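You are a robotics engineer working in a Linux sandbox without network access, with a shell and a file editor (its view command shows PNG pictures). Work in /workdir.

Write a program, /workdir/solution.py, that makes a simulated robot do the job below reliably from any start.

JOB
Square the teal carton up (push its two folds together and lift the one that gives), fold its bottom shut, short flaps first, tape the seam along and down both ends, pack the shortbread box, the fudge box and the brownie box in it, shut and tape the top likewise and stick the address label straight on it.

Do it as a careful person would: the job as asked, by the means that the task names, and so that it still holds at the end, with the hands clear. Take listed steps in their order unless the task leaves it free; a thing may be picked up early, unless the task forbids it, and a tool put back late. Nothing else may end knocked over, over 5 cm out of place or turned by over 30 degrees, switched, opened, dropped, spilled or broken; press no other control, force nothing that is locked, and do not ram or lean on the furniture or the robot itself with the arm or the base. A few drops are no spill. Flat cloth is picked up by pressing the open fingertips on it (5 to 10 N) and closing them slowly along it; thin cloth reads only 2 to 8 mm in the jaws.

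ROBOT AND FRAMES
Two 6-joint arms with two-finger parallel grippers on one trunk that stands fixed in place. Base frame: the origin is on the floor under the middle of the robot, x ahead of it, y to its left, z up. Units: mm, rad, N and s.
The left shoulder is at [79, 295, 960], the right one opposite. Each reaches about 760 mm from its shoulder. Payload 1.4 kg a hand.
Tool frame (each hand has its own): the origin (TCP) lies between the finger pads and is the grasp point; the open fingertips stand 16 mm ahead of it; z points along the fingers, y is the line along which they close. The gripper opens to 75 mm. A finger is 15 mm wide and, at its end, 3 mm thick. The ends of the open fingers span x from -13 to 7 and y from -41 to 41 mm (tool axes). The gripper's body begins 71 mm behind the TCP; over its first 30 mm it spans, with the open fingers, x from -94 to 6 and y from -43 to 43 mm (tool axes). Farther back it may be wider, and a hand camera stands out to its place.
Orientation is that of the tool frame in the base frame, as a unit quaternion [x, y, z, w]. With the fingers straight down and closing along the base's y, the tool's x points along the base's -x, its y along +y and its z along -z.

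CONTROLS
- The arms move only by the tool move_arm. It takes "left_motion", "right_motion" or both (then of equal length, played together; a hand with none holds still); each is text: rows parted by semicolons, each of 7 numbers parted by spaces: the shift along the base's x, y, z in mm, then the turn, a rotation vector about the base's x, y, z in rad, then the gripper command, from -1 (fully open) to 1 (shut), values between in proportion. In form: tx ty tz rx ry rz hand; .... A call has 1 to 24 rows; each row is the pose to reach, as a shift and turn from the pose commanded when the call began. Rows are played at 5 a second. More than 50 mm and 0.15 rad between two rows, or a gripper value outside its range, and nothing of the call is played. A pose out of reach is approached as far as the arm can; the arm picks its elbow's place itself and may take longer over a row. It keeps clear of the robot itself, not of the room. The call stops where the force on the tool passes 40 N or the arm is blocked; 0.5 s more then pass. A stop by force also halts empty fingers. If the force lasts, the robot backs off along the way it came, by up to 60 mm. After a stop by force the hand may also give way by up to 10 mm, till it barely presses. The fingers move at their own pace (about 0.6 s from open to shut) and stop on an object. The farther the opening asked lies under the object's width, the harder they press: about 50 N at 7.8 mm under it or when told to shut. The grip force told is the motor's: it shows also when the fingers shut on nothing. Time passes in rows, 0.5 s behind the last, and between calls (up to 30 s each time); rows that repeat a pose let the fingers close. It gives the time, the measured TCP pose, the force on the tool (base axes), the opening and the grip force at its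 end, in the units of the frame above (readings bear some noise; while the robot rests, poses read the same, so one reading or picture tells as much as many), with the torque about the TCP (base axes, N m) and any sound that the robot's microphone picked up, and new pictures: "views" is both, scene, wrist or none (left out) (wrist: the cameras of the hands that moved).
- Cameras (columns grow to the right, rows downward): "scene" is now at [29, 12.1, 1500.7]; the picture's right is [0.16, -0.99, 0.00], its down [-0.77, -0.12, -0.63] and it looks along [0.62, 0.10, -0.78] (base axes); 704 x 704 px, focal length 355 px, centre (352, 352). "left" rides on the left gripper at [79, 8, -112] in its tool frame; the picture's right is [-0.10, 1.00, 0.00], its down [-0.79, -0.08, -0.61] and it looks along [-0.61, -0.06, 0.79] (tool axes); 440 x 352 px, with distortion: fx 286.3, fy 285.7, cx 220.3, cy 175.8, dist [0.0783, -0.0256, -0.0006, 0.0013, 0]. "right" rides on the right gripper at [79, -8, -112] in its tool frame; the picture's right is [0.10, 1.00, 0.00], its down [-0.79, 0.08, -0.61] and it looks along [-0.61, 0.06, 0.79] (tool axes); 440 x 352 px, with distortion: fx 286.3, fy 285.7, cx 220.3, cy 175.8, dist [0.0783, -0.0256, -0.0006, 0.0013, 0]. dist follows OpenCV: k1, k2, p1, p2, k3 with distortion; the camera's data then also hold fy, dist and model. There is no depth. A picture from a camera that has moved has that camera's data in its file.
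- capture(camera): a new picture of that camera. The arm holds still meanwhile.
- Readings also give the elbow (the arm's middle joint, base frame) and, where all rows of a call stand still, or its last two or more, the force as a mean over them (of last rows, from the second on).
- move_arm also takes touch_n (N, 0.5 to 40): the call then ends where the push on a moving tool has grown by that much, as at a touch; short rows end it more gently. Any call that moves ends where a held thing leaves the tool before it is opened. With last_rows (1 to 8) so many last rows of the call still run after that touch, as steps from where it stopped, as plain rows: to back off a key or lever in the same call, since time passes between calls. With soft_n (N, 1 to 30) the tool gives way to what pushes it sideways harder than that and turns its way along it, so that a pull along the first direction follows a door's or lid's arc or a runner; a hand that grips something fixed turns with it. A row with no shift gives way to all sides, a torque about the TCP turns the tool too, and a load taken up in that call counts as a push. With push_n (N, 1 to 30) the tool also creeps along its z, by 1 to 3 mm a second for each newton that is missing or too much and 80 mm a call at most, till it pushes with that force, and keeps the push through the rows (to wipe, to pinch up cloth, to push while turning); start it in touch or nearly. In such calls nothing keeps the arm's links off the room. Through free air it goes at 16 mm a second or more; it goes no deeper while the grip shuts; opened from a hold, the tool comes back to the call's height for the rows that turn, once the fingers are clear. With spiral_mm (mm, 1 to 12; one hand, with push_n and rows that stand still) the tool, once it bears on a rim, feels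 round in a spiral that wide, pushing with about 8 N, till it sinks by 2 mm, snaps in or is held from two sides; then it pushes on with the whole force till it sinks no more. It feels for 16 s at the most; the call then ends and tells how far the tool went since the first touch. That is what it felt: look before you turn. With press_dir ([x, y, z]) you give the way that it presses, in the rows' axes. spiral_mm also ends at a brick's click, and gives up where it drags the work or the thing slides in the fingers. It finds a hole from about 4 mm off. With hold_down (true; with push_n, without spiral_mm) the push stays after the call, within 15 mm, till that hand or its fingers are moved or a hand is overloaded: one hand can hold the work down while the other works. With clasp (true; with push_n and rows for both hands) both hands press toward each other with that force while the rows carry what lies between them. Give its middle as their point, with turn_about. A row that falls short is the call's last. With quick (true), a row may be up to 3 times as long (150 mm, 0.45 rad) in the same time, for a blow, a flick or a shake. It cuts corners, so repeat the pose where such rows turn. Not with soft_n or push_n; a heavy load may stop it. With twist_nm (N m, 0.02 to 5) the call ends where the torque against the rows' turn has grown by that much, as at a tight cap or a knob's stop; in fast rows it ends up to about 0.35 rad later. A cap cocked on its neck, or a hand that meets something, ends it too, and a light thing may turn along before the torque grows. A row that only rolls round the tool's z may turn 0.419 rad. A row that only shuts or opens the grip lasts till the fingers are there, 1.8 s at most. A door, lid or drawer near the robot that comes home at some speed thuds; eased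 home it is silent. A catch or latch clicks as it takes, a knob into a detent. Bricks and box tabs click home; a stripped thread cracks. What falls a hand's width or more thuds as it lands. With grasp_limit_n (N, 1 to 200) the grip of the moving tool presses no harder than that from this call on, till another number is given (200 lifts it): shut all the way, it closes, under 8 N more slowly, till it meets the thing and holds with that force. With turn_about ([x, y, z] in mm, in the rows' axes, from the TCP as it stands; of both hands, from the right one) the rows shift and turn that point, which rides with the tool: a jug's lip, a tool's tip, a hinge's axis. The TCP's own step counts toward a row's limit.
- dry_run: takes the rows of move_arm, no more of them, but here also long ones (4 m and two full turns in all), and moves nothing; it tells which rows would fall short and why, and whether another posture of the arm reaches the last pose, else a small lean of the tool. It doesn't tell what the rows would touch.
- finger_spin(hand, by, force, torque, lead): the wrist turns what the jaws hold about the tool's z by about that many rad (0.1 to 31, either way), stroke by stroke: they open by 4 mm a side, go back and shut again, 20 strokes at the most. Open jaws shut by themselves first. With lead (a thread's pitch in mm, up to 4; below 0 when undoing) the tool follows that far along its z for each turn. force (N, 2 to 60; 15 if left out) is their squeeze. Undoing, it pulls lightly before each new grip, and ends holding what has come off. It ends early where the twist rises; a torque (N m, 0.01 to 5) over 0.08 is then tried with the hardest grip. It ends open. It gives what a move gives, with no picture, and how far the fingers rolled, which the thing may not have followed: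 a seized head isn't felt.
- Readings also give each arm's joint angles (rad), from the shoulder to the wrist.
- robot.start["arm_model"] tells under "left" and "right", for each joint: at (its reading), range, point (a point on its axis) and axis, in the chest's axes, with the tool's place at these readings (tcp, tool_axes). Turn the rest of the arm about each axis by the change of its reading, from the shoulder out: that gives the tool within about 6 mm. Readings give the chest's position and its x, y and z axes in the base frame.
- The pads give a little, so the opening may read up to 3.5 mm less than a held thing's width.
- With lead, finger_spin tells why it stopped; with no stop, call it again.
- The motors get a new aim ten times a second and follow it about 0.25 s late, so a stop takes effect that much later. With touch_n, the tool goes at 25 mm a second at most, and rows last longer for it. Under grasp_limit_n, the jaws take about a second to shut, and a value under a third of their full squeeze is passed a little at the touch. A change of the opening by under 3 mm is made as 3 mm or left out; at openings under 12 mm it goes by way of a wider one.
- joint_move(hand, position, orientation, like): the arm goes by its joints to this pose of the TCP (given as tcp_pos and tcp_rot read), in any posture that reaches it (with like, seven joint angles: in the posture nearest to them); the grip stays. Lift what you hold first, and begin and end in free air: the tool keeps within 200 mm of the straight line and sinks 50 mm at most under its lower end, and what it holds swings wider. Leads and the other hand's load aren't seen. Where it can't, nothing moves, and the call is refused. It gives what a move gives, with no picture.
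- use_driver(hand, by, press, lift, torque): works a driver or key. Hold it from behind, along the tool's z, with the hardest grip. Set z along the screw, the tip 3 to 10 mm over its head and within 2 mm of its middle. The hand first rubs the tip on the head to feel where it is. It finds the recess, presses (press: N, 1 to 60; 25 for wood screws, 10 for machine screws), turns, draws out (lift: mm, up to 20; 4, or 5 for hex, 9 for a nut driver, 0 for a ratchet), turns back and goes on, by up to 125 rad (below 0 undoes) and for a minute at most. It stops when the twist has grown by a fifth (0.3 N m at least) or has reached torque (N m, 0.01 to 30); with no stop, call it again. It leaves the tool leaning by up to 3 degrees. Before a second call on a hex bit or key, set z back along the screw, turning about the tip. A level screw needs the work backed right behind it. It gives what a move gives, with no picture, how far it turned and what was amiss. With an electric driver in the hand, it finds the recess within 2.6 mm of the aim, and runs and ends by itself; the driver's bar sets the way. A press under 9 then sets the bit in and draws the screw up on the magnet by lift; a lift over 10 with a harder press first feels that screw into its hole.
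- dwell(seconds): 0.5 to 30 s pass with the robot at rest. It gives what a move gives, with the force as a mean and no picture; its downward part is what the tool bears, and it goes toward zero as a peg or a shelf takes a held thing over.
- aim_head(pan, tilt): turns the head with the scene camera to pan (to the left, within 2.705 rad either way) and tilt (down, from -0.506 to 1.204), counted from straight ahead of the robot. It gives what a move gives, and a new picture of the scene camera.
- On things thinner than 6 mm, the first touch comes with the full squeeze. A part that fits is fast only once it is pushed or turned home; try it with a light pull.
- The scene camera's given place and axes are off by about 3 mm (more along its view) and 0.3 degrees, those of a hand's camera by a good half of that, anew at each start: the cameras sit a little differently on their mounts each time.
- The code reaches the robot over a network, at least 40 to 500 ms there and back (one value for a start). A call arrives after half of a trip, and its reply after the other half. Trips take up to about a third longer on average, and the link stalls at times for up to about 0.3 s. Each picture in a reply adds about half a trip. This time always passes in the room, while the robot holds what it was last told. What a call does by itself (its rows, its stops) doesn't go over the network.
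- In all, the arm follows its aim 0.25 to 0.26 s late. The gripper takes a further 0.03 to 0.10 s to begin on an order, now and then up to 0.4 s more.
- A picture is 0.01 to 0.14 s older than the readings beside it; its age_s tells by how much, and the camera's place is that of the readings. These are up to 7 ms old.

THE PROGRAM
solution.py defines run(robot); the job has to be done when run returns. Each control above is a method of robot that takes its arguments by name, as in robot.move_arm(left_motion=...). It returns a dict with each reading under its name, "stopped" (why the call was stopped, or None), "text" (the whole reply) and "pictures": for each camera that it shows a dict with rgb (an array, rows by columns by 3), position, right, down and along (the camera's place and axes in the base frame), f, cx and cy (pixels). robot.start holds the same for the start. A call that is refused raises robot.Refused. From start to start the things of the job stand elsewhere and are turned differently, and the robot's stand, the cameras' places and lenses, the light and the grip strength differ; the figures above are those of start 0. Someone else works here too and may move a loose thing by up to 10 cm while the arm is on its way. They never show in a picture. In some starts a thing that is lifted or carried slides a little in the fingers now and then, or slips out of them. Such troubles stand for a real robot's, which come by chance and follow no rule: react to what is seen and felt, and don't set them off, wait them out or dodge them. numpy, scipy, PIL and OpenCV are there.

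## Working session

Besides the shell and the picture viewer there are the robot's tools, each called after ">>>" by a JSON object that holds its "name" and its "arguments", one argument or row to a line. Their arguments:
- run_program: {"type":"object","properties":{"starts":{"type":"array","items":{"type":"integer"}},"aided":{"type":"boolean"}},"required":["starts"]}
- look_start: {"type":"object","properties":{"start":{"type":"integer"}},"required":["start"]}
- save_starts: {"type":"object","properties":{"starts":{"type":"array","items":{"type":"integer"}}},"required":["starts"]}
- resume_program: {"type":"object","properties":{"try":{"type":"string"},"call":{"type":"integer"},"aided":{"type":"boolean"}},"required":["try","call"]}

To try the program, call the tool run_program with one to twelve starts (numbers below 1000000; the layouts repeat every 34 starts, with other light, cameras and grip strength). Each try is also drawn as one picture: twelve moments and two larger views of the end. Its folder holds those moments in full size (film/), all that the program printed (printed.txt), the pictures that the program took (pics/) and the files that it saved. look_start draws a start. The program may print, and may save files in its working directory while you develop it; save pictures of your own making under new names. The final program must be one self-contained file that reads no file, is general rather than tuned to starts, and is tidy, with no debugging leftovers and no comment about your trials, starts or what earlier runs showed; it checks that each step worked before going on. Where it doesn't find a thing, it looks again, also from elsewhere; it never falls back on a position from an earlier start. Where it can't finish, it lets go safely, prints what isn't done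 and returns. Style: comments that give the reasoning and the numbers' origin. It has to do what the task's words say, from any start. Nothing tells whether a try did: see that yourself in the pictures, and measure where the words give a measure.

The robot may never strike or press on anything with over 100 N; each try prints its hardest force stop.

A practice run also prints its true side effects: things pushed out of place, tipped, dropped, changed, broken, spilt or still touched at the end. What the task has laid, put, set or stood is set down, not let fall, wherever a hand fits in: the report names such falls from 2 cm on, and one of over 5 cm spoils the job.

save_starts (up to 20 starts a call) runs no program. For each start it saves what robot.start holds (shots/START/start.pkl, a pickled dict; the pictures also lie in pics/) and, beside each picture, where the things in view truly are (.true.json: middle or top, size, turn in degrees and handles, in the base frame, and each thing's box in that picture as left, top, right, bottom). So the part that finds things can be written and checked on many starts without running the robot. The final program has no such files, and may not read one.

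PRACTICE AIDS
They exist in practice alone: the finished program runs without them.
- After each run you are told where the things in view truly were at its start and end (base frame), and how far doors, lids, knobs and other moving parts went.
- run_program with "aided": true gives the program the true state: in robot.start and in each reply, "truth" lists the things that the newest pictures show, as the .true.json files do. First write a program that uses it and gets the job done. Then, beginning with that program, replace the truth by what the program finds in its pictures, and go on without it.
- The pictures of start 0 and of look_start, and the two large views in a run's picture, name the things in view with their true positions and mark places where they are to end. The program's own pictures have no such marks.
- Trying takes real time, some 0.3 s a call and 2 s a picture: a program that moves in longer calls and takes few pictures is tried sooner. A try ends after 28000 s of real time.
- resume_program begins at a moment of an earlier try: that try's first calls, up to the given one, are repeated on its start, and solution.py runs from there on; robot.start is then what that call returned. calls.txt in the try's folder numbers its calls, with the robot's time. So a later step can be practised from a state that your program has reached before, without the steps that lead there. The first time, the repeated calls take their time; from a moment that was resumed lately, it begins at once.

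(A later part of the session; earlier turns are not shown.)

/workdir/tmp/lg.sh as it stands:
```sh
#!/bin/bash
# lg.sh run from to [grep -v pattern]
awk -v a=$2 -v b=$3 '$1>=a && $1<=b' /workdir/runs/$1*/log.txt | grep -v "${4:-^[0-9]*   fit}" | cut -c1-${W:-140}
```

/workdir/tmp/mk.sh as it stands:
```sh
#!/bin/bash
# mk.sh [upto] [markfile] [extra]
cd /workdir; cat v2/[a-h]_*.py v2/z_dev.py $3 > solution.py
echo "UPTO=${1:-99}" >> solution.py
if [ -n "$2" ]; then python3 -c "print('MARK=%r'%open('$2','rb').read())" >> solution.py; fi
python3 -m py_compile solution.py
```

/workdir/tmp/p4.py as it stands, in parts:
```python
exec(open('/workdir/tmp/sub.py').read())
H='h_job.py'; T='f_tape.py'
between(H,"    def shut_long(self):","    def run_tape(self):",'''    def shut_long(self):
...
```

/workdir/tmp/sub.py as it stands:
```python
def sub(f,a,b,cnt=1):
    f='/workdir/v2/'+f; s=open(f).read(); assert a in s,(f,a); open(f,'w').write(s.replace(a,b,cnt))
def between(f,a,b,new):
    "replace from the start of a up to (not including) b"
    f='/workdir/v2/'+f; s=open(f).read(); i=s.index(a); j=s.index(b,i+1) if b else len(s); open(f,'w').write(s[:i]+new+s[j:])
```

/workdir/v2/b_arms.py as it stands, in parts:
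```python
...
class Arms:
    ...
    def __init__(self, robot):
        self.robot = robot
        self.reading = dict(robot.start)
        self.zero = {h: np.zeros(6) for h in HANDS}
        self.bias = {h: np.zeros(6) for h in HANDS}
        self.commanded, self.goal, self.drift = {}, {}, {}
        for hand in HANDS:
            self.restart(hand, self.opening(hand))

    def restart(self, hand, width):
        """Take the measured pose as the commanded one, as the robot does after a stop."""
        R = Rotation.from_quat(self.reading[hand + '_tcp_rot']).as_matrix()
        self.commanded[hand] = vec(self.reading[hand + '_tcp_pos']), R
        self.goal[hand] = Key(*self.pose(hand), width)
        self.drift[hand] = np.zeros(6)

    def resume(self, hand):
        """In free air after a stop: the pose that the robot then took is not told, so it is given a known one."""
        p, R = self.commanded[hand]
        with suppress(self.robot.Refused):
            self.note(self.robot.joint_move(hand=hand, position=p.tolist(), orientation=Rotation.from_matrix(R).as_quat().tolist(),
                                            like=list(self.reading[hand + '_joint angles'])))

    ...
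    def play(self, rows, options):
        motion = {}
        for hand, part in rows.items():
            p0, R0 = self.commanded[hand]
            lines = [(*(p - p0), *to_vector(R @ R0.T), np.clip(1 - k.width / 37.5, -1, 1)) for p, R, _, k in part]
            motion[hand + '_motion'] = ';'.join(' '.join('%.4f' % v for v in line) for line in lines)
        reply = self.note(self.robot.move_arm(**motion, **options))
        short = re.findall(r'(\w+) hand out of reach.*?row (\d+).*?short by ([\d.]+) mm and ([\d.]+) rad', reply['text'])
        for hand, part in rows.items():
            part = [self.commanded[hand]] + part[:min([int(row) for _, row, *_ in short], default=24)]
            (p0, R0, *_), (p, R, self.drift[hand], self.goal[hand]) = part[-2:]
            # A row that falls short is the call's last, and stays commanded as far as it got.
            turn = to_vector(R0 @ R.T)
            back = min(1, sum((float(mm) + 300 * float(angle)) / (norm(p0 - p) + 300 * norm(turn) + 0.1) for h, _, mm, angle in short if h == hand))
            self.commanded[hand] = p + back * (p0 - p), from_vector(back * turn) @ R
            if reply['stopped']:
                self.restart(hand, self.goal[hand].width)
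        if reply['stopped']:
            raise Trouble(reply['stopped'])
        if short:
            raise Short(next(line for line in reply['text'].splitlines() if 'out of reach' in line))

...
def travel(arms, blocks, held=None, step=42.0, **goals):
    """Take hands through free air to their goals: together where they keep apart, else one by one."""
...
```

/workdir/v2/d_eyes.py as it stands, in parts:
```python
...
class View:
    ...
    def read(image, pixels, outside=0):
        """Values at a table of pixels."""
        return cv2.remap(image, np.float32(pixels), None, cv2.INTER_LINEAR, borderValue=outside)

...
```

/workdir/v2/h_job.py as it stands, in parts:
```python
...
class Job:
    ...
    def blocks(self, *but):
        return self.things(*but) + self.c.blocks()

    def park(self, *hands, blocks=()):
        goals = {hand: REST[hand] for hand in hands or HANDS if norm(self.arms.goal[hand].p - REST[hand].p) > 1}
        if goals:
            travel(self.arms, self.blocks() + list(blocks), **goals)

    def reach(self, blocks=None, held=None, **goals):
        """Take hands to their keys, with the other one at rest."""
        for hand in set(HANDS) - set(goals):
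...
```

```bash
cd /workdir; grep -m1 -A0 after runs/093*/log.txt; W=150 tmp/lg.sh 093_start1 116 175 "etcXX" | sed 's/etc:[^ ]* //; s/front:[^ ]*//; s/backt:[^ ]*//' | grep -v "carton 90\|carton 12 0.[0-6]\|true *$" | head -70
```

```text
117 after 197,-567,1055 195,-570,1048 0.0 clock: 309.8 | left_tcp_pos: [178.3, 577.2, 1043.8] | left_tcp_rot: [-0.522, 0.823, 0.128, 0.184] | left_force: [0.2, 0.1, 0.9] | left_ft_torque: [-0.03, -0.02, 0.01] | left_grip_width: 0.0 | left_finger_force: 39.2 | left_joint angles: [-1.159, -0.112, 0.0, 1.696, 1.107, 1.576, -0.031] | left_elbow: [56.0, 291.2, 
116 before 187,-575,1043 190,-581,1044 0.0
117 after 197,-567,1055 195,-570,1048 0.0 clock: 309.8 | left_tcp_pos: [178.3, 577.2, 1043.8] | left_tcp_rot: [-0.522, 0.823, 0.128, 0.184] | left_for
118       right goal 187,-583,1065 miss -1,-1,-1 0,0,0 F 0,0,0 w 0.0
120       right goal 187,-583,1025 miss 0,-2,2 0,0,0 F 0,0,0 w 0.0
121 ===== 2 square the carton up 312.2
121 SWING
121 PRY_FLAP
121    plan_pry 36,39,36,22,26,74,21,19,20,15
123       left goal 457,-117,807 miss 0,-2,3 0,-1,0 F 0,0,0 w 74.8
123       right goal 367,-220,820 miss 0,2,-4 0,1,0 F 0,0,0 w 36.0
124         true backb:393,-294,751/0  fronb:369,-146,742/0 
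125   carton 12 1.00 466,-207 y-81 t0 s2 f0,0,0,0 true 469,-206 y-81 t0 s2 f0,0,0,0
126       left goal 457,-117,757 miss -1,-1,2 0,0,0 F 0,0,0 w 74.8
126       right goal 367,-220,776 miss -1,0,1 0,0,0 F 0,0,0 w 36.0
127         true backb:393,-294,751/0  fronb:369,-146,742/0 
128       left goal 457,-117,747 miss -5,-1,4 1,1,-1 F -1,0,-13 w 74.5
128       right goal 367,-220,761 miss 0,0,3 0,0,0 F 0,0,-2 w 35.7
129         true backb:393,-294,751/0  fronb:369,-146,742/0 
130       right goal 343,-224,755 miss -1,-1,1 0,0,0 F 0,0,0 w 36.0
131         true backb:393,-294,751/0  fronb:369,-146,742/0 
132       right goal 363,-221,754 miss -7,-1,1 -1,0,0 F 0,0,0 w 36.0
133         true backb:394,-294,751/0  fronb:369,-146,742/0 
134       right goal 355,-222,758 miss 1,-1,3 0,-1,0 F 2,0,1 w 36.2
135         true backb:394,-294,752/-2  fronb:370,-146,742/0 
136       right goal 358,-222,764 miss 0,0,1 0,0,0 F 1,0,2 w 36.2
137         true backb:395,-295,755/-5  fronb:370,-147,742/0 
138       right goal 359,-222,769 miss -1,0,1 0,0,0 F 2,0,3 w 36.2
139         true backb:395,-295,757/-8  fronb:370,-147,742/0 
140       right goal 360,-222,774 miss 1,-1,2 0,0,0 F 2,0,4 w 36.5
141         true backb:397,-295,760/-12  fronb:371,-147,742/0 
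142       right goal 363,-223,779 miss 2,-2,5 0,-1,0 F 3,0,6 w 36.5
143         true backb:401,-296,764/-17  fronb:373,-149,743/0 
144       right goal 367,-224,788 miss 7,-1,10 0,-2,0 F 3,1,7 w 36.5
145         true backb:409,-297,770/-28  fronb:375,-151,743/0 
146       right goal 376,-226,801 miss 9,2,12 0,-3,0 F 3,0,6 w 36.5
147         true backb:415,-296,777/-42  fronb:375,-151,742/0 
149       right goal 372,-220,758 miss 3,0,2 0,0,0 F 0,0,0 w 36.0
150         true backb:409,-298,765/-22  fronb:376,-152,742/0 
151       right goal 387,-217,791 miss 1,0,-1 -1,0,1 F 0,0,0 w 2.6
152         true backb:417,-297,781/-49  fronb:374,-153,743/0 
152   hold flap 2.6
153       right goal 394,-216,796 miss -1,0,-2 -1,0,1 F 0,0,0 w 2.6
154         true  fronb:372,-153,744/0 
156       right goal 369,-220,813 miss 1,1,1 0,0,0 F 0,0,0 w 43.8
157         true backb:407,-299,771/-32  fronb:372,-154,742/0 
158       left goal 457,-117,787 miss -4,-1,-3 0,1,-1 F 0,0,0 w 74.8
159         true backb:407,-299,771/-32  fronb:372,-153,742/0 
161       left goal 187,583,1025 miss -3,2,0 0,0,0 F 0,0,0 w 0.0
161       right goal 187,-583,1025 miss -1,0,2 -1,0,0 F 0,0,0 w 0.0
162         true backb:407,-299,771/-32
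163   carton 30 0.98 472,-210 y-79 t0 s2 f0,0,-32,0 true 472,-208 y-78 t0 s2 f0,0,-32,0
163   carton 30 0.99 472,-210 y-79 t0 s2 f0,0,-30,0 true 472,-208 y-78 t0 s2 f0,0,-32,0
163    plan_swing ('-75,72,28,50,-24', '86,39,38,30,98,48,77,44,28,87,43,25,39,55,98,70,75,50')
165       left goal 422,-65,790 miss 0,-1,0 0,0,0 F 0,0,0 w 0.0
165       right goal 358,-299,799 miss -2,1,1 0,0,0 F 0,0,0 w 50.5
166         true backb:407,-299,771/-32  fronb:372,-153,742/0 
167   carton 12 1.00 471,-210 y-79 t0 s2 f0,0,-32,0 true 474,-209 y-79 t0 s2 f0,0,-32,0
168       left goal 422,-65,750 miss -3,1,-3 0,1,0 F 0,0,-6 w 0.0
169         true backb:407,-299,771/-32  fronb:372,-153,742/0 
170       right goal 419,-287,770 miss 5,-2,5 -1,-1,0 F 0,0,0 w 2.9
171         true  fronb:379,-155,742/0 
171   hold flap 2.9
173       left goal 434,-124,769 miss 2,-3,5 0,-1,0 F 1,-3,1 w 0.0
173       right goal 402,-203,910 miss 8,7,6 1,-2,1 F -1,3,-1 w 2.6
174         true backb:412,-208,921/-46  fronb:408,-250,746/0
174   hold flap 2.6
175       left goal 434,-124,769 miss 3,-1,1 0,0,0 F 0,0,0 w 0.0
175       right goal 402,-203,910 miss 5,5,2 0,-1,1 F 0,1,-5 w 2.6
```

```bash
cd /workdir; python3 - <<'E'
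exec(open('tmp/sub.py').read())
sub('b_arms.py','''        self.commanded, self.goal, self.drift = {}, {}, {}
''','''        self.commanded, self.goal, self.drift = {}, {}, {}
        self.stopped = []  # the hands that were stopped since they were last at rest
''')
sub('b_arms.py','''                self.restart(hand, self.goal[hand].width)
''','''                self.restart(hand, self.goal[hand].width)
                self.stopped.append(hand)
''')
sub('b_arms.py','''        p, R = self.commanded[hand]
        with suppress(self.robot.Refused):''','''        p, R = self.commanded[hand]
        self.stopped = [other for other in self.stopped if other != hand]
        with suppress(self.robot.Refused):''')
sub('h_job.py','''            travel(self.arms, self.blocks() + list(blocks), **goals)
''','''            travel(self.arms, self.blocks() + list(blocks), **goals)
        for hand in set(goals) & set(self.arms.stopped):
            self.arms.resume(hand)
''')
E
tmp/mk.sh
```

```text
(no output)
```

>>> {"name": "run_program", "arguments": {
  "starts": [58,13,34,35,37,73,54,60,43,46],
  "aided": true
}}

```text
start 58: the program ran to its end; ended at 1542 s after 550 calls; force stops 0; side effects: none; picture: runs/094_start58/film.png
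truly, at the start (base frame, mm): teal carton middle [475.0, -55.0, 742.0], turned -90.0 degrees; shortbread box middle [335.0, 226.0, 759.0], turned 105.0 degrees; teal carton inside top [430.0, -55.0, 818.0], turned -90.0 degrees; fudge box middle [483.0, 241.0, 756.0], turned 157.0 degrees; brownie box middle [641.0, -105.0, 758.0], turned -86.0 degrees; address label middle [593.0, 195.0, 815.0], turned -90.0 degrees; teal carton front bottom flap middle [386.0, -55.0, 742.0], turned to 0.0 degrees (shut 90.0, open 0.0); teal carton left bottom flap middle [390.0, -25.0, 748.0], turned to 0.0 degrees (shut 90.0, open 0.0); teal carton back bottom flap middle [386.0, -205.0, 751.0], turned to 0.0 degrees (shut 90.0, open 0.0); teal carton left wall middle [475.0, -25.0, 748.0], turned to 2.0 degrees (shut 90.0, open 0.0); teal carton back wall middle [475.0, -205.0, 751.0], turned to 178.0 degrees (shut 90.0, open 0.0); swirl lollipop middle [448.0, 408.0, 779.0], turned -90.0 degrees; peppermint stick middle [401.0, 408.0, 772.0], turned 0.0 degrees; teal carton left top flap middle [560.0, -25.0, 748.0], turned to 0.0 degrees (shut 90.0, open 0.0); teal carton front top flap middle [564.0, -55.0, 742.0], turned to 0.0 degrees (shut 90.0, open 0.0); label feeder middle [631.0, 195.0, 777.0], turned -90.0 degrees
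truly, at the end (base frame, mm): address label middle [441.0, -152.0, 845.0], turned -132.0 degrees
truly, parts that move: teal carton front bottom flap turns from 90 (shut) to 0 (open) degrees: 0 at the start, -1.5 to 90.4 on the way, 90.2 at the end; teal carton left bottom flap turns from 90 (shut) to 0 (open) degrees: 0 at the start, 0 to 144.9 on the way, 89.7 at the end; teal carton back bottom flap turns from 90 (shut) to 0 (open) degrees: 0 at the start, -59.2 to 90.4 on the way, 90.1 at the end; teal carton left wall turns from 90 (shut) to 0 (open) degrees: 2 at the start, 2 to 135 on the way, 90.2 at the end; teal carton back wall turns from 90 (shut) to 0 (open) degrees: 178 at the start, 45 to 178 on the way, 89.8 at the end; teal carton left top flap turns from 90 (shut) to 0 (open) degrees: 0 at the start, -0.1 to 136.5 on the way, 90 at the end; teal carton front top flap turns from 90 (shut) to 0 (open) degrees: 0 at the start, -1.9 to 90.3 on the way, 90.2 at the end; teal carton back top flap turns from 90 (shut) to 0 (open) degrees: 0 at the start, -15.6 to 90.3 on the way, 90.3 at the end
trying again: the fudge box is not in the jaws
trying again: the fudge box is not in the jaws
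1:86 2:98 3:141 4:206 5:267 6:301 7:389 8:466 9:519 10:526 11:549

start 13: the program ran to its end; ended at 839 s after 316 calls; force stops 0; side effects: none; picture: runs/094_start13/film.png
truly, at the start (base frame, mm): teal carton middle [375.0, -205.0, 742.0], turned -90.0 degrees; shortbread box middle [329.0, 86.0, 759.0], turned -27.0 degrees; teal carton inside top [330.0, -205.0, 818.0], turned -90.0 degrees; fudge box middle [404.0, -41.0, 756.0], turned -17.0 degrees; brownie box middle [560.0, -170.0, 758.0], turned -90.0 degrees; address label middle [493.0, 45.0, 815.0], turned -90.0 degrees; teal carton front bottom flap middle [286.0, -205.0, 742.0], turned to 0.0 degrees (shut 90.0, open 0.0); teal carton left bottom flap middle [290.0, -175.0, 748.0], turned to 0.0 degrees (shut 90.0, open 0.0); teal carton left wall middle [375.0, -175.0, 748.0], turned to 2.0 degrees (shut 90.0, open 0.0); teal carton back bottom flap middle [286.0, -355.0, 751.0], turned to 0.0 degrees (shut 90.0, open 0.0); teal carton back wall middle [375.0, -355.0, 751.0], turned to 178.0 degrees (shut 90.0, open 0.0); swirl lollipop middle [348.0, 258.0, 779.0], turned -90.0 degrees; peppermint stick middle [301.0, 258.0, 772.0], turned 0.0 degrees; teal carton left top flap middle [460.0, -175.0, 748.0], turned to 0.0 degrees (shut 90.0, open 0.0); teal carton front top flap middle [464.0, -205.0, 742.0], turned to 0.0 degrees (shut 90.0, open 0.0); red-dotted tree biscuit middle [455.0, 192.0, 779.0], turned 0.0 degrees
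truly, at the end (base frame, mm): teal carton middle [530.0, -241.0, 866.0], turned 118.0 degrees; fudge box middle [428.0, 22.0, 756.0], turned -17.0 degrees; red tape gun middle [348.0, -528.0, 769.0], turned 34.0 degrees; teal carton left wall middle [512.0, -371.0, 866.0], turned to 89.5 degrees (shut 90.0, open 0.0); teal carton left bottom flap middle [494.0, -337.0, 916.0], turned to 86.2 degrees (shut 90.0, open 0.0); teal carton back wall middle [394.0, -312.0, 866.0], turned to 90.5 degrees (shut 90.0, open 0.0); teal carton back bottom flap middle [416.0, -300.0, 945.0], turned to 42.4 degrees (shut 90.0, open 0.0); teal carton front bottom flap middle [509.0, -252.0, 947.0], turned to 38.2 degrees (shut 90.0, open 0.0); carton leaflet middle [692.0, -230.0, 873.0], turned -90.0 degrees
truly, parts that move: teal carton front bottom flap turns from 90 (shut) to 0 (open) degrees: 0 at the start, -2.3 to 76.2 on the way, 38.2 at the end; teal carton left bottom flap turns from 90 (shut) to 0 (open) degrees: 0 at the start, 0 to 142.2 on the way, 86.2 at the end; teal carton left wall turns from 90 (shut) to 0 (open) degrees: 2 at the start, 2 to 135 on the way, 89.5 at the end; teal carton back bottom flap turns from 90 (shut) to 0 (open) degrees: 0 at the start, -58.7 to 74.1 on the way, 42.4 at the end; teal carton back wall turns from 90 (shut) to 0 (open) degrees: 178 at the start, 45 to 178 on the way, 90.5 at the end; teal carton left top flap turns from 90 (shut) to 0 (open) degrees: 0 at the start, 0 to 0 on the way, 0 at the end; teal carton front top flap turns from 90 (shut) to 0 (open) degrees: 0 at the start, 0 to 2.6 on the way, 0.9 at the end; teal carton back top flap turns from 90 (shut) to 0 (open) degrees: 0 at the start, -2.9 to 3.6 on the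 way, 0.9 at the end
trying again: a pose is out of the left arm's reach
trying again: a pose is out of the left arm's reach
trying again: a pose is out of the left arm's reach
TROUBLE Trouble('the tape gun has moved') [('tape', 2413), ('strip', 2408), ('take_gun', 2305), ('pivot_gun', 2292), ('look_again', 1906)]
1:98 2:130 3:173 4:240

start 34: the program ran to its end; ended at 1242 s after 494 calls; force stops 0; side effects: oc carton front bottom is still touched; oc gun is still touched; picture: runs/094_start34/film.png
truly, at the start (base frame, mm): teal carton middle [486.0, -29.0, 742.0], turned -80.0 degrees; shortbread box middle [407.0, 251.0, 759.0], turned 3.0 degrees; teal carton inside top [442.0, -37.0, 818.0], turned -80.0 degrees; fudge box middle [555.0, 188.0, 756.0], turned -115.0 degrees; brownie box middle [649.0, 81.0, 758.0], turned 11.0 degrees; address label middle [687.0, 233.0, 815.0], turned -115.0 degrees; teal carton front bottom flap middle [398.0, -45.0, 742.0], turned to 0.0 degrees (shut 90.0, open 0.0); teal carton left bottom flap middle [397.0, -15.0, 748.0], turned to 0.0 degrees (shut 90.0, open 0.0); teal carton back bottom flap middle [425.0, -193.0, 751.0], turned to 0.0 degrees (shut 90.0, open 0.0); teal carton left wall middle [480.0, 0.0, 748.0], turned to 2.0 degrees (shut 90.0, open 0.0); teal carton back wall middle [512.0, -177.0, 751.0], turned to 178.0 degrees (shut 90.0, open 0.0); peppermint stick middle [451.0, 408.0, 772.0], turned 0.0 degrees; teal carton left top flap middle [564.0, 15.0, 748.0], turned to 0.0 degrees (shut 90.0, open 0.0); swirl lollipop middle [498.0, 468.0, 779.0], turned -90.0 degrees; teal carton front top flap middle [573.0, -14.0, 742.0], turned to 0.0 degrees (shut 90.0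, open 0.0); swirl lollipop middle [498.0, 408.0, 779.0], turned -90.0 degrees
truly, at the end (base frame, mm): teal carton middle [617.0, -62.0, 866.0], turned 134.0 degrees; teal carton inside top [562.0, -115.0, 911.0], turned 134.0 degrees; red tape gun middle [419.0, 42.0, 1114.0], turned -17.0 degrees; teal carton front bottom flap middle [589.0, -89.0, 917.0], turned to 90.3 degrees (shut 90.0, open 0.0); teal carton back bottom flap middle [534.0, -142.0, 917.0], turned to 90.2 degrees (shut 90.0, open 0.0); teal carton back wall middle [506.0, -169.0, 867.0], turned to 90.1 degrees (shut 90.0, open 0.0); carton leaflet middle [824.0, -126.0, 873.0], turned -92.0 degrees
truly, parts that move: teal carton front bottom flap turns from 90 (shut) to 0 (open) degrees: 0 at the start, -1.6 to 90.3 on the way, 90.3 at the end; teal carton left bottom flap turns from 90 (shut) to 0 (open) degrees: 0 at the start, 0 to 137.3 on the way, 90 at the end; teal carton back bottom flap turns from 90 (shut) to 0 (open) degrees: 0 at the start, -59 to 90.3 on the way, 90.2 at the end; teal carton left wall turns from 90 (shut) to 0 (open) degrees: 2 at the start, 2 to 135 on the way, 89.9 at the end; teal carton back wall turns from 90 (shut) to 0 (open) degrees: 178 at the start, 45 to 178 on the way, 90.1 at the end; teal carton left top flap turns from 90 (shut) to 0 (open) degrees: 0 at the start, -0.2 to 0 on the way, -0.2 at the end; teal carton front top flap turns from 90 (shut) to 0 (open) degrees: 0 at the start, 0 to 2.8 on the way, 1.6 at the end; teal carton back top flap turns from 90 (shut) to 0 (open) degrees: 0 at the start, -3.2 to 2.2 on the way, 0.8 at the end
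trying again: a pose is out of the right arm's reach
trying again: a pose is out of the right arm's reach
trying again: a pose is out of the right arm's reach
TROUBLE Trouble("a pose is out of the right arm's reach") [('tape', 2413), ('strip', 2410), ('run_tape', 2395), ('go', 1591), ('insist', 1578), ('move', 327), ('rows', 307)]
1:83 2:101 3:145 4:210

start 35: the program ran to its end; ended at 1017 s after 356 calls; force stops 0; side effects: oc carton back top is still touched; picture: runs/094_start35/film.png
truly, at the start (base frame, mm): teal carton middle [386.0, -149.0, 742.0], turned -85.0 degrees; shortbread box middle [458.0, 19.0, 759.0], turned 18.0 degrees; teal carton inside top [341.0, -153.0, 818.0], turned -85.0 degrees; fudge box middle [426.0, 113.0, 756.0], turned -13.0 degrees; brownie box middle [663.0, -52.0, 758.0], turned 94.0 degrees; address label middle [589.0, 118.0, 815.0], turned -94.0 degrees; teal carton back bottom flap middle [310.0, -306.0, 751.0], turned to 0.0 degrees (shut 90.0, open 0.0); teal carton front bottom flap middle [297.0, -156.0, 742.0], turned to 0.0 degrees (shut 90.0, open 0.0); teal carton back wall middle [398.0, -298.0, 751.0], turned to 178.0 degrees (shut 90.0, open 0.0); teal carton left bottom flap middle [299.0, -126.0, 748.0], turned to 0.0 degrees (shut 90.0, open 0.0); teal carton left wall middle [383.0, -119.0, 748.0], turned to 2.0 degrees (shut 90.0, open 0.0); teal carton back top flap middle [487.0, -291.0, 751.0], turned to 0.0 degrees (shut 90.0, open 0.0); teal carton front top flap middle [474.0, -141.0, 742.0], turned to 0.0 degrees (shut 90.0, open 0.0); teal carton left top flap middle [468.0, -112.0, 748.0], turned to 0.0 degrees (shut 90.0, open 0.0); peppermint stick middle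 [401.0, 308.0, 772.0], turned 0.0 degrees; swirl lollipop middle [448.0, 308.0, 779.0], turned -90.0 degrees
truly, at the end (base frame, mm): teal carton middle [335.0, -147.0, 742.0], turned 116.0 degrees; teal carton inside top [374.0, -127.0, 819.0], turned 116.0 degrees; teal carton back top flap middle [254.0, -186.0, 893.0], turned to 3.1 degrees (shut 90.0, open 0.0); teal carton back wall middle [334.0, -147.0, 896.0], turned to 90.1 degrees (shut 90.0, open 0.0); teal carton right top flap middle [211.0, -89.0, 818.0], turned to 0.4 degrees (shut 90.0, open 0.0); teal carton left top flap middle [306.0, -280.0, 819.0], turned to -0.2 degrees (shut 90.0, open 0.0); teal carton back bottom flap middle [379.0, -124.0, 858.0], turned to 90.2 degrees (shut 90.0, open 0.0); teal carton right wall middle [287.0, -51.0, 819.0], turned to 89.9 degrees (shut 90.0, open 0.0); teal carton left wall middle [382.0, -242.0, 820.0], turned to 89.9 degrees (shut 90.0, open 0.0); teal carton right bottom flap middle [346.0, -64.0, 819.0], turned to 90.0 degrees (shut 90.0, open 0.0); teal carton left bottom flap middle [407.0, -187.0, 820.0], turned to 90.0 degrees (shut 90.0, open 0.0); teal carton front bottom flap middle [380.0, -124.0, 781.0], turned to 90.3 degrees (shut 90.0, open 0.0); red tape gun middle [418.0, -521.0, 769.0], turned 44.0 degrees; peppermint stick middle [401.0, 308.0, 772.0], turned 0.0 degrees
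truly, parts that move: teal carton back bottom flap turns from 90 (shut) to 0 (open) degrees: 0 at the start, -60.3 to 90.3 on the way, 90.2 at the end; teal carton front bottom flap turns from 90 (shut) to 0 (open) degrees: 0 at the start, -3.8 to 90.3 on the way, 90.3 at the end; teal carton back wall turns from 90 (shut) to 0 (open) degrees: 178 at the start, 45 to 178 on the way, 90.1 at the end; teal carton left bottom flap turns from 90 (shut) to 0 (open) degrees: 0 at the start, 0 to 140.4 on the way, 90 at the end; teal carton left wall turns from 90 (shut) to 0 (open) degrees: 2 at the start, 2 to 135 on the way, 89.9 at the end; teal carton back top flap turns from 90 (shut) to 0 (open) degrees: 0 at the start, -1.9 to 3.1 on the way, 3.1 at the end; teal carton front top flap turns from 90 (shut) to 0 (open) degrees: 0 at the start, -0.1 to 2.5 on the way, 0.7 at the end; teal carton left top flap turns from 90 (shut) to 0 (open) degrees: 0 at the start, -0.2 to 0.5 on the way, -0.2 at the end
trying again: stopped in row 5 (right hand): the held thing left the tool; the commanded pose is now the measured one
trying again: a pose is out of the right arm's reach
trying again: the flap is not in the jaws
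trying again: right hand out of reach, approached as far as the arm can: row 24 (row 24: the arm would meet the robot's body; short by 13.0 mm and 0.14 rad)
TROUBLE Short("right hand out of reach, approached as far as the arm can: row 1 (row 1: the arm would meet the robot's body; short by 9.0 mm and 0.07 rad)") [('turn_over', 2465), ('let_go', 1838), ('move', 330), ('play', 365)]
1:74 2:143 3:210 4:275 5:336

start 37: the program ran to its end; ended at 750 s after 276 calls; force stops 0; side effects: oc carton front bottom is still touched; oc gun is still touched; picture: runs/094_start37/film.png
truly, at the start (base frame, mm): teal carton middle [375.0, -205.0, 742.0], turned -90.0 degrees; shortbread box middle [281.0, -4.0, 759.0], turned 100.0 degrees; teal carton inside top [330.0, -205.0, 818.0], turned -90.0 degrees; fudge box middle [406.0, -51.0, 756.0], turned -8.0 degrees; brownie box middle [560.0, -170.0, 758.0], turned -90.0 degrees; address label middle [493.0, 45.0, 815.0], turned -90.0 degrees; swirl lollipop middle [348.0, 318.0, 779.0], turned -90.0 degrees; swirl lollipop middle [348.0, 258.0, 779.0], turned -90.0 degrees; teal carton front bottom flap middle [286.0, -205.0, 742.0], turned to 0.0 degrees (shut 90.0, open 0.0); peppermint stick middle [301.0, 258.0, 772.0], turned 0.0 degrees; teal carton left bottom flap middle [290.0, -175.0, 748.0], turned to 0.0 degrees (shut 90.0, open 0.0); teal carton back bottom flap middle [286.0, -355.0, 751.0], turned to 0.0 degrees (shut 90.0, open 0.0); gingerbread roof middle [455.0, 324.0, 792.0], turned 0.0 degrees; teal carton left wall middle [375.0, -175.0, 748.0], turned to 2.0 degrees (shut 90.0, open 0.0); teal carton back wall middle [375.0, -355.0, 751.0], turned to 178.0 degrees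 (shut 90.0, open 0.0); gingerbread roof middle [455.0, 280.0, 792.0], turned 0.0 degrees
truly, at the end (base frame, mm): teal carton inside top [489.0, -164.0, 911.0], turned 123.0 degrees; teal carton right bottom flap middle [451.0, -106.0, 913.0], turned to 90.0 degrees (shut 90.0, open 0.0); red tape gun middle [382.0, 10.0, 1059.0], turned -58.0 degrees; teal carton front bottom flap middle [521.0, -142.0, 917.0], turned to 90.3 degrees (shut 90.0, open 0.0); teal carton back bottom flap middle [456.0, -185.0, 917.0], turned to 90.3 degrees (shut 90.0, open 0.0); teal carton left bottom flap middle [526.0, -221.0, 913.0], turned to 90.0 degrees (shut 90.0, open 0.0); teal carton back wall middle [424.0, -206.0, 867.0], turned to 90.0 degrees (shut 90.0, open 0.0); teal carton left wall middle [547.0, -253.0, 867.0], turned to 90.0 degrees (shut 90.0, open 0.0); teal carton left top flap middle [547.0, -253.0, 782.0], turned to 0.3 degrees (shut 90.0, open 0.0); carton leaflet middle [706.0, -230.0, 873.0], turned -88.0 degrees; gingerbread roof middle [455.0, 324.0, 792.0], turned 0.0 degrees
truly, parts that move: teal carton front bottom flap turns from 90 (shut) to 0 (open) degrees: 0 at the start, -0.7 to 90.3 on the way, 90.3 at the end; teal carton left bottom flap turns from 90 (shut) to 0 (open) degrees: 0 at the start, 0 to 140.5 on the way, 90 at the end; teal carton back bottom flap turns from 90 (shut) to 0 (open) degrees: 0 at the start, -58.8 to 90.3 on the way, 90.3 at the end; teal carton left wall turns from 90 (shut) to 0 (open) degrees: 2 at the start, 2 to 135 on the way, 90 at the end; teal carton back wall turns from 90 (shut) to 0 (open) degrees: 178 at the start, 45 to 178 on the way, 90 at the end; teal carton left top flap turns from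 90 (shut) to 0 (open) degrees: 0 at the start, 0 to 0.3 on the way, 0.3 at the end; teal carton front top flap turns from 90 (shut) to 0 (open) degrees: 0 at the start, 0 to 2.3 on the way, 0.9 at the end; teal carton back top flap turns from 90 (shut) to 0 (open) degrees: 0 at the start, -2.6 to 1.4 on the way, 1.4 at the end
trying again: left hand out of reach, approached as far as the arm can: row 1 (row 1: the arm would meet the other arm; short by 14.0 mm and 0.035 rad)
TROUBLE Short('left hand out of reach, approached as far as the arm can: row 1 (row 1: the arm would meet the other arm; short by 29.0 mm and 0.07 rad)') [('tape', 2413), ('let_go', 1838), ('move', 330), ('play', 365)]
1:75 2:118 3:165 4:230

start 73: the program ran to its end; ended at 1175 s after 494 calls; force stops 0; side effects: oc carton front bottom is still touched; oc gun is still touched; picture: runs/094_start73/film.png
truly, at the start (base frame, mm): teal carton middle [470.0, -224.0, 742.0], turned -59.0 degrees; shortbread box middle [450.0, 98.0, 759.0], turned 26.0 degrees; teal carton inside top [431.0, -246.0, 818.0], turned -59.0 degrees; fudge box middle [550.0, -24.0, 756.0], turned -90.0 degrees; brownie box middle [689.0, -85.0, 758.0], turned -82.0 degrees; address label middle [649.0, 80.0, 815.0], turned -110.0 degrees; peppermint stick middle [451.0, 258.0, 772.0], turned 0.0 degrees; teal carton left bottom flap middle [381.0, -241.0, 748.0], turned to 0.0 degrees (shut 90.0, open 0.0); swirl lollipop middle [498.0, 258.0, 779.0], turned -90.0 degrees; teal carton front bottom flap middle [393.0, -269.0, 742.0], turned to 0.0 degrees (shut 90.0, open 0.0); teal carton left wall middle [454.0, -198.0, 748.0], turned to 2.0 degrees (shut 90.0, open 0.0); swirl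 lollipop middle [498.0, 318.0, 779.0], turned -90.0 degrees; red-dotted tree biscuit middle [605.0, 192.0, 779.0], turned 0.0 degrees; teal carton back bottom flap middle [470.0, -398.0, 751.0], turned to 0.0 degrees (shut 90.0, open 0.0); biscuit holder middle [560.0, 258.0, 755.0], turned -90.0 degrees; teal carton left top flap middle [527.0, -154.0, 748.0], turned to 0.0 degrees (shut 90.0, open 0.0)
truly, at the end (base frame, mm): teal carton middle [608.0, -73.0, 868.0], turned 132.0 degrees; teal carton inside top [551.0, -124.0, 912.0], turned 132.0 degrees; fudge box middle [399.0, -500.0, 756.0], turned -120.0 degrees; red tape gun middle [420.0, 34.0, 1111.0], turned -23.0 degrees; teal carton front bottom flap middle [580.0, -98.0, 918.0], turned to 90.3 degrees (shut 90.0, open 0.0); teal carton back bottom flap middle [523.0, -150.0, 918.0], turned to 90.2 degrees (shut 90.0, open 0.0); teal carton back wall middle [495.0, -177.0, 868.0], turned to 90.1 degrees (shut 90.0, open 0.0); carton leaflet middle [856.0, -249.0, 873.0], turned -86.0 degrees
truly, parts that move: teal carton left bottom flap turns from 90 (shut) to 0 (open) degrees: 0 at the start, 0 to 142.9 on the way, 90 at the end; teal carton front bottom flap turns from 90 (shut) to 0 (open) degrees: 0 at the start, 0 to 90.3 on the way, 90.3 at the end; teal carton left wall turns from 90 (shut) to 0 (open) degrees: 2 at the start, 2 to 135 on the way, 89.9 at the end; teal carton back bottom flap turns from 90 (shut) to 0 (open) degrees: 0 at the start, -59 to 90.3 on the way, 90.2 at the end; teal carton left top flap turns from 90 (shut) to 0 (open) degrees: 0 at the start, 0 to 0 on the way, 0 at the end; teal carton front top flap turns from 90 (shut) to 0 (open) degrees: 0 at the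 start, 0 to 2.5 on the way, 1.4 at the end; teal carton back wall turns from 90 (shut) to 0 (open) degrees: 178 at the start, 45 to 178 on the way, 90.1 at the end; teal carton back top flap turns from 90 (shut) to 0 (open) degrees: 0 at the start, -2.6 to 1.8 on the way, 1.5 at the end
trying again: a pose is out of the right arm's reach
trying again: a pose is out of the right arm's reach
trying again: a pose is out of the right arm's reach
TROUBLE Trouble("a pose is out of the right arm's reach") [('tape', 2413), ('strip', 2410), ('run_tape', 2395), ('go', 1591), ('insist', 1578), ('move', 327), ('rows', 307)]
1:104 2:161 3:202 4:266

start 54: the program ran to its end; ended at 1421 s after 514 calls; force stops 0; side effects: none; picture: runs/094_start54/film.png
truly, at the start (base frame, mm): teal carton middle [350.0, -118.0, 742.0], turned -96.0 degrees; shortbread box middle [348.0, 76.0, 759.0], turned -161.0 degrees; teal carton inside top [305.0, -113.0, 818.0], turned -96.0 degrees; fudge box middle [281.0, 189.0, 756.0], turned -161.0 degrees; brownie box middle [550.0, -100.0, 758.0], turned -84.0 degrees; address label middle [505.0, 171.0, 815.0], turned -94.0 degrees; teal carton back bottom flap middle [246.0, -258.0, 751.0], turned to 0.0 degrees (shut 90.0, open 0.0); teal carton front bottom flap middle [261.0, -109.0, 742.0], turned to 0.0 degrees (shut 90.0, open 0.0); teal carton back wall middle [335.0, -267.0, 751.0], turned to 178.0 degrees (shut 90.0, open 0.0); teal carton left bottom flap middle [268.0, -79.0, 748.0], turned to 0.0 degrees (shut 90.0, open 0.0); teal carton left wall middle [353.0, -88.0, 748.0], turned to 2.0 degrees (shut 90.0, open 0.0); teal carton back top flap middle [423.0, -276.0, 751.0], turned to 0.0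 degrees (shut 90.0, open 0.0); teal carton front top flap middle [438.0, -127.0, 742.0], turned to 0.0 degrees (shut 90.0, open 0.0); teal carton left top flap middle [437.0, -96.0, 748.0], turned to 0.0 degrees (shut 90.0, open 0.0); swirl lollipop middle [348.0, 358.0, 779.0], turned -90.0 degrees; red-dotted tree biscuit middle [455.0, 292.0, 779.0], turned 0.0 degrees
truly, at the end (base frame, mm): address label middle [434.0, -157.0, 845.0], turned -135.0 degrees; gingerbread roof middle [455.0, 424.0, 792.0], turned 0.0 degrees; gingerbread roof middle [455.0, 380.0, 792.0], turned 0.0 degrees; biscuit holder middle [410.0, 358.0, 755.0], turned -90.0 degrees
truly, parts that move: teal carton back bottom flap turns from 90 (shut) to 0 (open) degrees: 0 at the start, -58.9 to 90.3 on the way, 90.1 at the end; teal carton front bottom flap turns from 90 (shut) to 0 (open) degrees: 0 at the start, -1.5 to 90.3 on the way, 90.2 at the end; teal carton back wall turns from 90 (shut) to 0 (open) degrees: 178 at the start, 45 to 178 on the way, 89.9 at the end; teal carton left bottom flap turns from 90 (shut) to 0 (open) degrees: 0 at the start, 0 to 137.6 on the way, 89.7 at the end; teal carton left wall turns from 90 (shut) to 0 (open) degrees: 2 at the start, 2 to 135 on the way, 90.1 at the end; teal carton back top flap turns from 90 (shut) to 0 (open) degrees: 0 at the start, -16.2 to 90.3 on the way, 90.3 at the end; teal carton front top flap turns from 90 (shut) to 0 (open) degrees: 0 at the start, -2.6 to 90.3 on the way, 90.2 at the end; teal carton left top flap turns from 90 (shut) to 0 (open) degrees: 0 at the start, -0.2 to 136.3 on the way, 90 at the end
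trying again: the brownie box is not in the jaws
1:72 2:103 3:149 4:214 5:275 6:306 7:364 8:430 9:483 10:490 11:513

start 60: the program ran to its end; ended at 1382 s after 527 calls; force stops 0; side effects: none; picture: runs/094_start60/film.png
truly, at the start (base frame, mm): teal carton middle [401.0, -10.0, 742.0], turned -103.0 degrees; shortbread box middle [308.0, 197.0, 759.0], turned 95.0 degrees; teal carton inside top [357.0, 0.0, 818.0], turned -103.0 degrees; fudge box middle [407.0, 189.0, 756.0], turned -73.0 degrees; brownie box middle [602.0, -61.0, 758.0], turned -80.0 degrees; address label middle [560.0, 266.0, 815.0], turned -89.0 degrees; teal carton back bottom flap middle [281.0, -136.0, 751.0], turned to 0.0 degrees (shut 90.0, open 0.0); teal carton back wall middle [368.0, -156.0, 751.0], turned to 178.0 degrees (shut 90.0, open 0.0); teal carton front bottom flap middle [314.0, 10.0, 742.0], turned to 0.0 degrees (shut 90.0, open 0.0); teal carton left bottom flap middle [324.0, 39.0, 748.0], turned to 0.0 degrees (shut 90.0, open 0.0); teal carton left wall middle [407.0, 20.0, 748.0], turned to 2.0 degrees (shut 90.0, open 0.0); teal carton back top flap middle [454.0, -175.0, 751.0], turned to 0.0 degrees (shut 90.0, open 0.0); teal carton front top flap middle [487.0, -29.0, 742.0], turned to 0.0 degrees (shut 90.0, open 0.0); teal carton left top flap middle [490.0, 1.0, 748.0], turned to 0.0 degrees (shut 90.0, open 0.0); swirl lollipop middle [398.0, 458.0, 779.0], turned -90.0 degrees; red-dotted tree biscuit middle [505.0, 392.0, 779.0], turned 0.0 degrees
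truly, at the end (base frame, mm): address label middle [434.0, -152.0, 845.0], turned -142.0 degrees
truly, parts that move: teal carton back bottom flap turns from 90 (shut) to 0 (open) degrees: 0 at the start, -58 to 90.3 on the way, 90.1 at the end; teal carton back wall turns from 90 (shut) to 0 (open) degrees: 178 at the start, 45 to 178 on the way, 90.3 at the end; teal carton front bottom flap turns from 90 (shut) to 0 (open) degrees: 0 at the start, -1.5 to 90.3 on the way, 90.1 at the end; teal carton left bottom flap turns from 90 (shut) to 0 (open) degrees: 0 at the start, 0 to 144 on the way, 89.7 at the end; teal carton left wall turns from 90 (shut) to 0 (open) degrees: 2 at the start, 2 to 135 on the way, 89.7 at the end; teal carton back top flap turns from 90 (shut) to 0 (open) degrees: 0 at the start, -11.6 to 90.3 on the way, 90.3 at the end; teal carton front top flap turns from 90 (shut) to 0 (open) degrees: 0 at the start, -2.6 to 90.3 on the way, 90.2 at the end; teal carton left top flap turns from 90 (shut) to 0 (open) degrees: 0 at the start, -0.1 to 134.4 on the way, 90 at the end
1:79 2:121 3:168 4:233 5:294 6:328 7:375 8:443 9:495 10:503 11:526

start 43: the program ran to its end; ended at 2086 s after 689 calls; force stops 0; side effects: none; picture: runs/094_start43/film.png
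truly, at the start (base frame, mm): shortbread box middle [317.0, 45.0, 759.0], turned 176.0 degrees; teal carton inside top [330.0, -105.0, 818.0], turned -90.0 degrees; fudge box middle [397.0, 161.0, 756.0], turned -13.0 degrees; brownie box middle [560.0, -70.0, 758.0], turned -90.0 degrees; address label middle [493.0, 145.0, 815.0], turned -90.0 degrees; swirl lollipop middle [348.0, 418.0, 779.0], turned -90.0 degrees; gingerbread roof middle [455.0, 424.0, 792.0], turned 0.0 degrees; swirl lollipop middle [348.0, 358.0, 779.0], turned -90.0 degrees; gingerbread roof middle [455.0, 380.0, 792.0], turned 0.0 degrees; peppermint stick middle [301.0, 358.0, 772.0], turned 0.0 degrees; grooved board middle [430.0, 630.0, 748.0], turned -90.0 degrees; biscuit holder middle [410.0, 358.0, 755.0], turned -90.0 degrees; green-dotted tree biscuit middle [455.0, 336.0, 783.0], turned 0.0 degrees; teal carton back bottom flap middle [286.0, -255.0, 751.0], turned to 0.0 degrees (shut 90.0, open 0.0); teal carton front bottom flap middle [286.0, -105.0, 742.0], turned to 0.0 degrees (shut 90.0, open 0.0); teal carton left bottom flap middle [290.0, -75.0, 748.0], turned to 0.0 degrees (shut 90.0, open 0.0)
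truly, at the end (base frame, mm): address label middle [436.0, -137.0, 845.0], turned -127.0 degrees; red tape gun middle [406.0, -478.0, 769.0], turned 4.0 degrees; biscuit holder middle [410.0, 358.0, 755.0], turned -90.0 degrees
truly, parts that move: teal carton back bottom flap turns from 90 (shut) to 0 (open) degrees: 0 at the start, -58.8 to 90.3 on the way, 90 at the end; teal carton front bottom flap turns from 90 (shut) to 0 (open) degrees: 0 at the start, -1.5 to 90.3 on the way, 90 at the end; teal carton left bottom flap turns from 90 (shut) to 0 (open) degrees: 0 at the start, 0 to 138.9 on the way, 89.7 at the end; teal carton left wall turns from 90 (shut) to 0 (open) degrees: 2 at the start, 2 to 135 on the way, 90 at the end; teal carton left top flap turns from 90 (shut) to 0 (open) degrees: 0 at the start, -0.3 to 136.4 on the way, 90 at the end; teal carton front top flap turns from 90 (shut) to 0 (open) degrees: 0 at the start, -5.1 to 90.3 on the way, 90.2 at the end; teal carton back wall turns from 90 (shut) to 0 (open) degrees: 178 at the start, 45 to 178 on the way, 90.1 at the end; teal carton back top flap turns from 90 (shut) to 0 (open) degrees: 0 at the start, -14.3 to 90.3 on the way, 90.3 at the end
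trying again: the brownie box has moved
trying again: the long flaps are not shut
trying again: the long flaps are not shut
trying again: the long flaps are not shut
1:113 2:145 3:190 4:263 5:324 6:358 7:418 8:503 9:658 10:665 11:688

start 46: the program ran to its end; ended at 330 s after 125 calls; force stops 0; side effects: none; picture: runs/094_start46/film.png
truly, at the start (base frame, mm): teal carton middle [494.0, -224.0, 742.0], turned -87.0 degrees; shortbread box middle [413.0, -24.0, 759.0], turned -91.0 degrees; teal carton inside top [450.0, -227.0, 818.0], turned -87.0 degrees; fudge box middle [439.0, 113.0, 756.0], turned -4.0 degrees; brownie box middle [703.0, -229.0, 758.0], turned -94.0 degrees; address label middle [539.0, 20.0, 815.0], turned -102.0 degrees; teal carton left bottom flap middle [408.0, -199.0, 748.0], turned to 0.0 degrees (shut 90.0, open 0.0); teal carton front bottom flap middle [405.0, -229.0, 742.0], turned to 0.0 degrees (shut 90.0, open 0.0); teal carton back bottom flap middle [414.0, -379.0, 751.0], turned to 0.0 degrees (shut 90.0, open 0.0); teal carton left wall middle [492.0, -194.0, 748.0], turned to 2.0 degrees (shut 90.0, open 0.0); peppermint stick middle [451.0, 258.0, 772.0], turned 0.0 degrees; teal carton back wall middle [503.0, -374.0, 751.0], turned to 178.0 degrees (shut 90.0, open 0.0); swirl lollipop middle [498.0, 258.0, 779.0], turned -90.0 degrees; label feeder middle [577.0, 11.0, 777.0], turned -102.0 degrees; teal carton left top flap middle [577.0, -189.0, 748.0], turned to 0.0 degrees (shut 90.0, open 0.0); swirl lollipop middle [498.0, 318.0, 779.0], turned -90.0 degrees
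truly, at the end (base frame, mm): teal carton middle [494.0, -224.0, 742.0], turned -87.0 degrees; shortbread box middle [420.0, -17.0, 759.0], turned -90.0 degrees; fudge box middle [439.0, 113.0, 756.0], turned -4.0 degrees; address label middle [539.0, 20.0, 815.0], turned -102.0 degrees; label feeder middle [577.0, 11.0, 777.0], turned -102.0 degrees; teal carton left bottom flap middle [408.0, -199.0, 748.0], turned to 0.0 degrees (shut 90.0, open 0.0); teal carton left wall middle [492.0, -194.0, 748.0], turned to 2.0 degrees (shut 90.0, open 0.0); teal carton front bottom flap middle [405.0, -229.0, 742.0], turned to 0.0 degrees (shut 90.0, open 0.0); teal carton left top flap middle [577.0, -189.0, 748.0], turned to 0.0 degrees (shut 90.0, open 0.0); teal carton front top flap middle [583.0, -219.0, 742.0], turned to 0.0 degrees (shut 90.0, open 0.0); red-dotted tree biscuit middle [605.0, 192.0, 779.0], turned 0.0 degrees; swirl lollipop middle [498.0, 258.0, 779.0], turned -90.0 degrees; biscuit holder middle [560.0, 258.0, 755.0], turned -90.0 degrees; green-dotted tree biscuit middle [605.0, 236.0, 783.0], turned 0.0 degrees; swirl lollipop middle [498.0, 318.0, 779.0], turned -90.0 degrees; gingerbread roof middle [605.0, 280.0, 792.0], turned 0.0 degrees
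truly, parts that move: teal carton left bottom flap turns from 90 (shut) to 0 (open) degrees: 0 at the start, 0 to 0 on the way, 0 at the end; teal carton front bottom flap turns from 90 (shut) to 0 (open) degrees: 0 at the start, 0 to 0 on the way, 0 at the end; teal carton back bottom flap turns from 90 (shut) to 0 (open) degrees: 0 at the start, 0 to 0 on the way, 0 at the end; teal carton left wall turns from 90 (shut) to 0 (open) degrees: 2 at the start, 2 to 2 on the way, 2 at the end; teal carton back wall turns from 90 (shut) to 0 (open) degrees: 178 at the start, 178 to 178 on the way, 178 at the end; teal carton left top flap turns from 90 (shut) to 0 (open) degrees: 0 at the start, 0 to 0 on the way, 0 at the end; teal carton front top flap turns from 90 (shut) to 0 (open) degrees: 0 at the start, 0 to 0 on the way, 0 at the end; teal carton back top flap turns from 90 (shut) to 0 (open) degrees: 0 at the start, 0 to 0 on the way, 0 at the end
trying again: stopped in row 4 (right hand): the held thing left the tool; the commanded pose is now the measured one
TROUBLE Short("right hand out of reach, approached as far as the arm can: row 1 (row 1: the arm can't take that pose from this posture; short by 0.0 mm and 0.105 rad)") [('make_room', 2086), ('clear_away', 2065), ('let_go', 1833), ('put_back', 1827), ('move', 330), ('play', 365)]
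1:115
```

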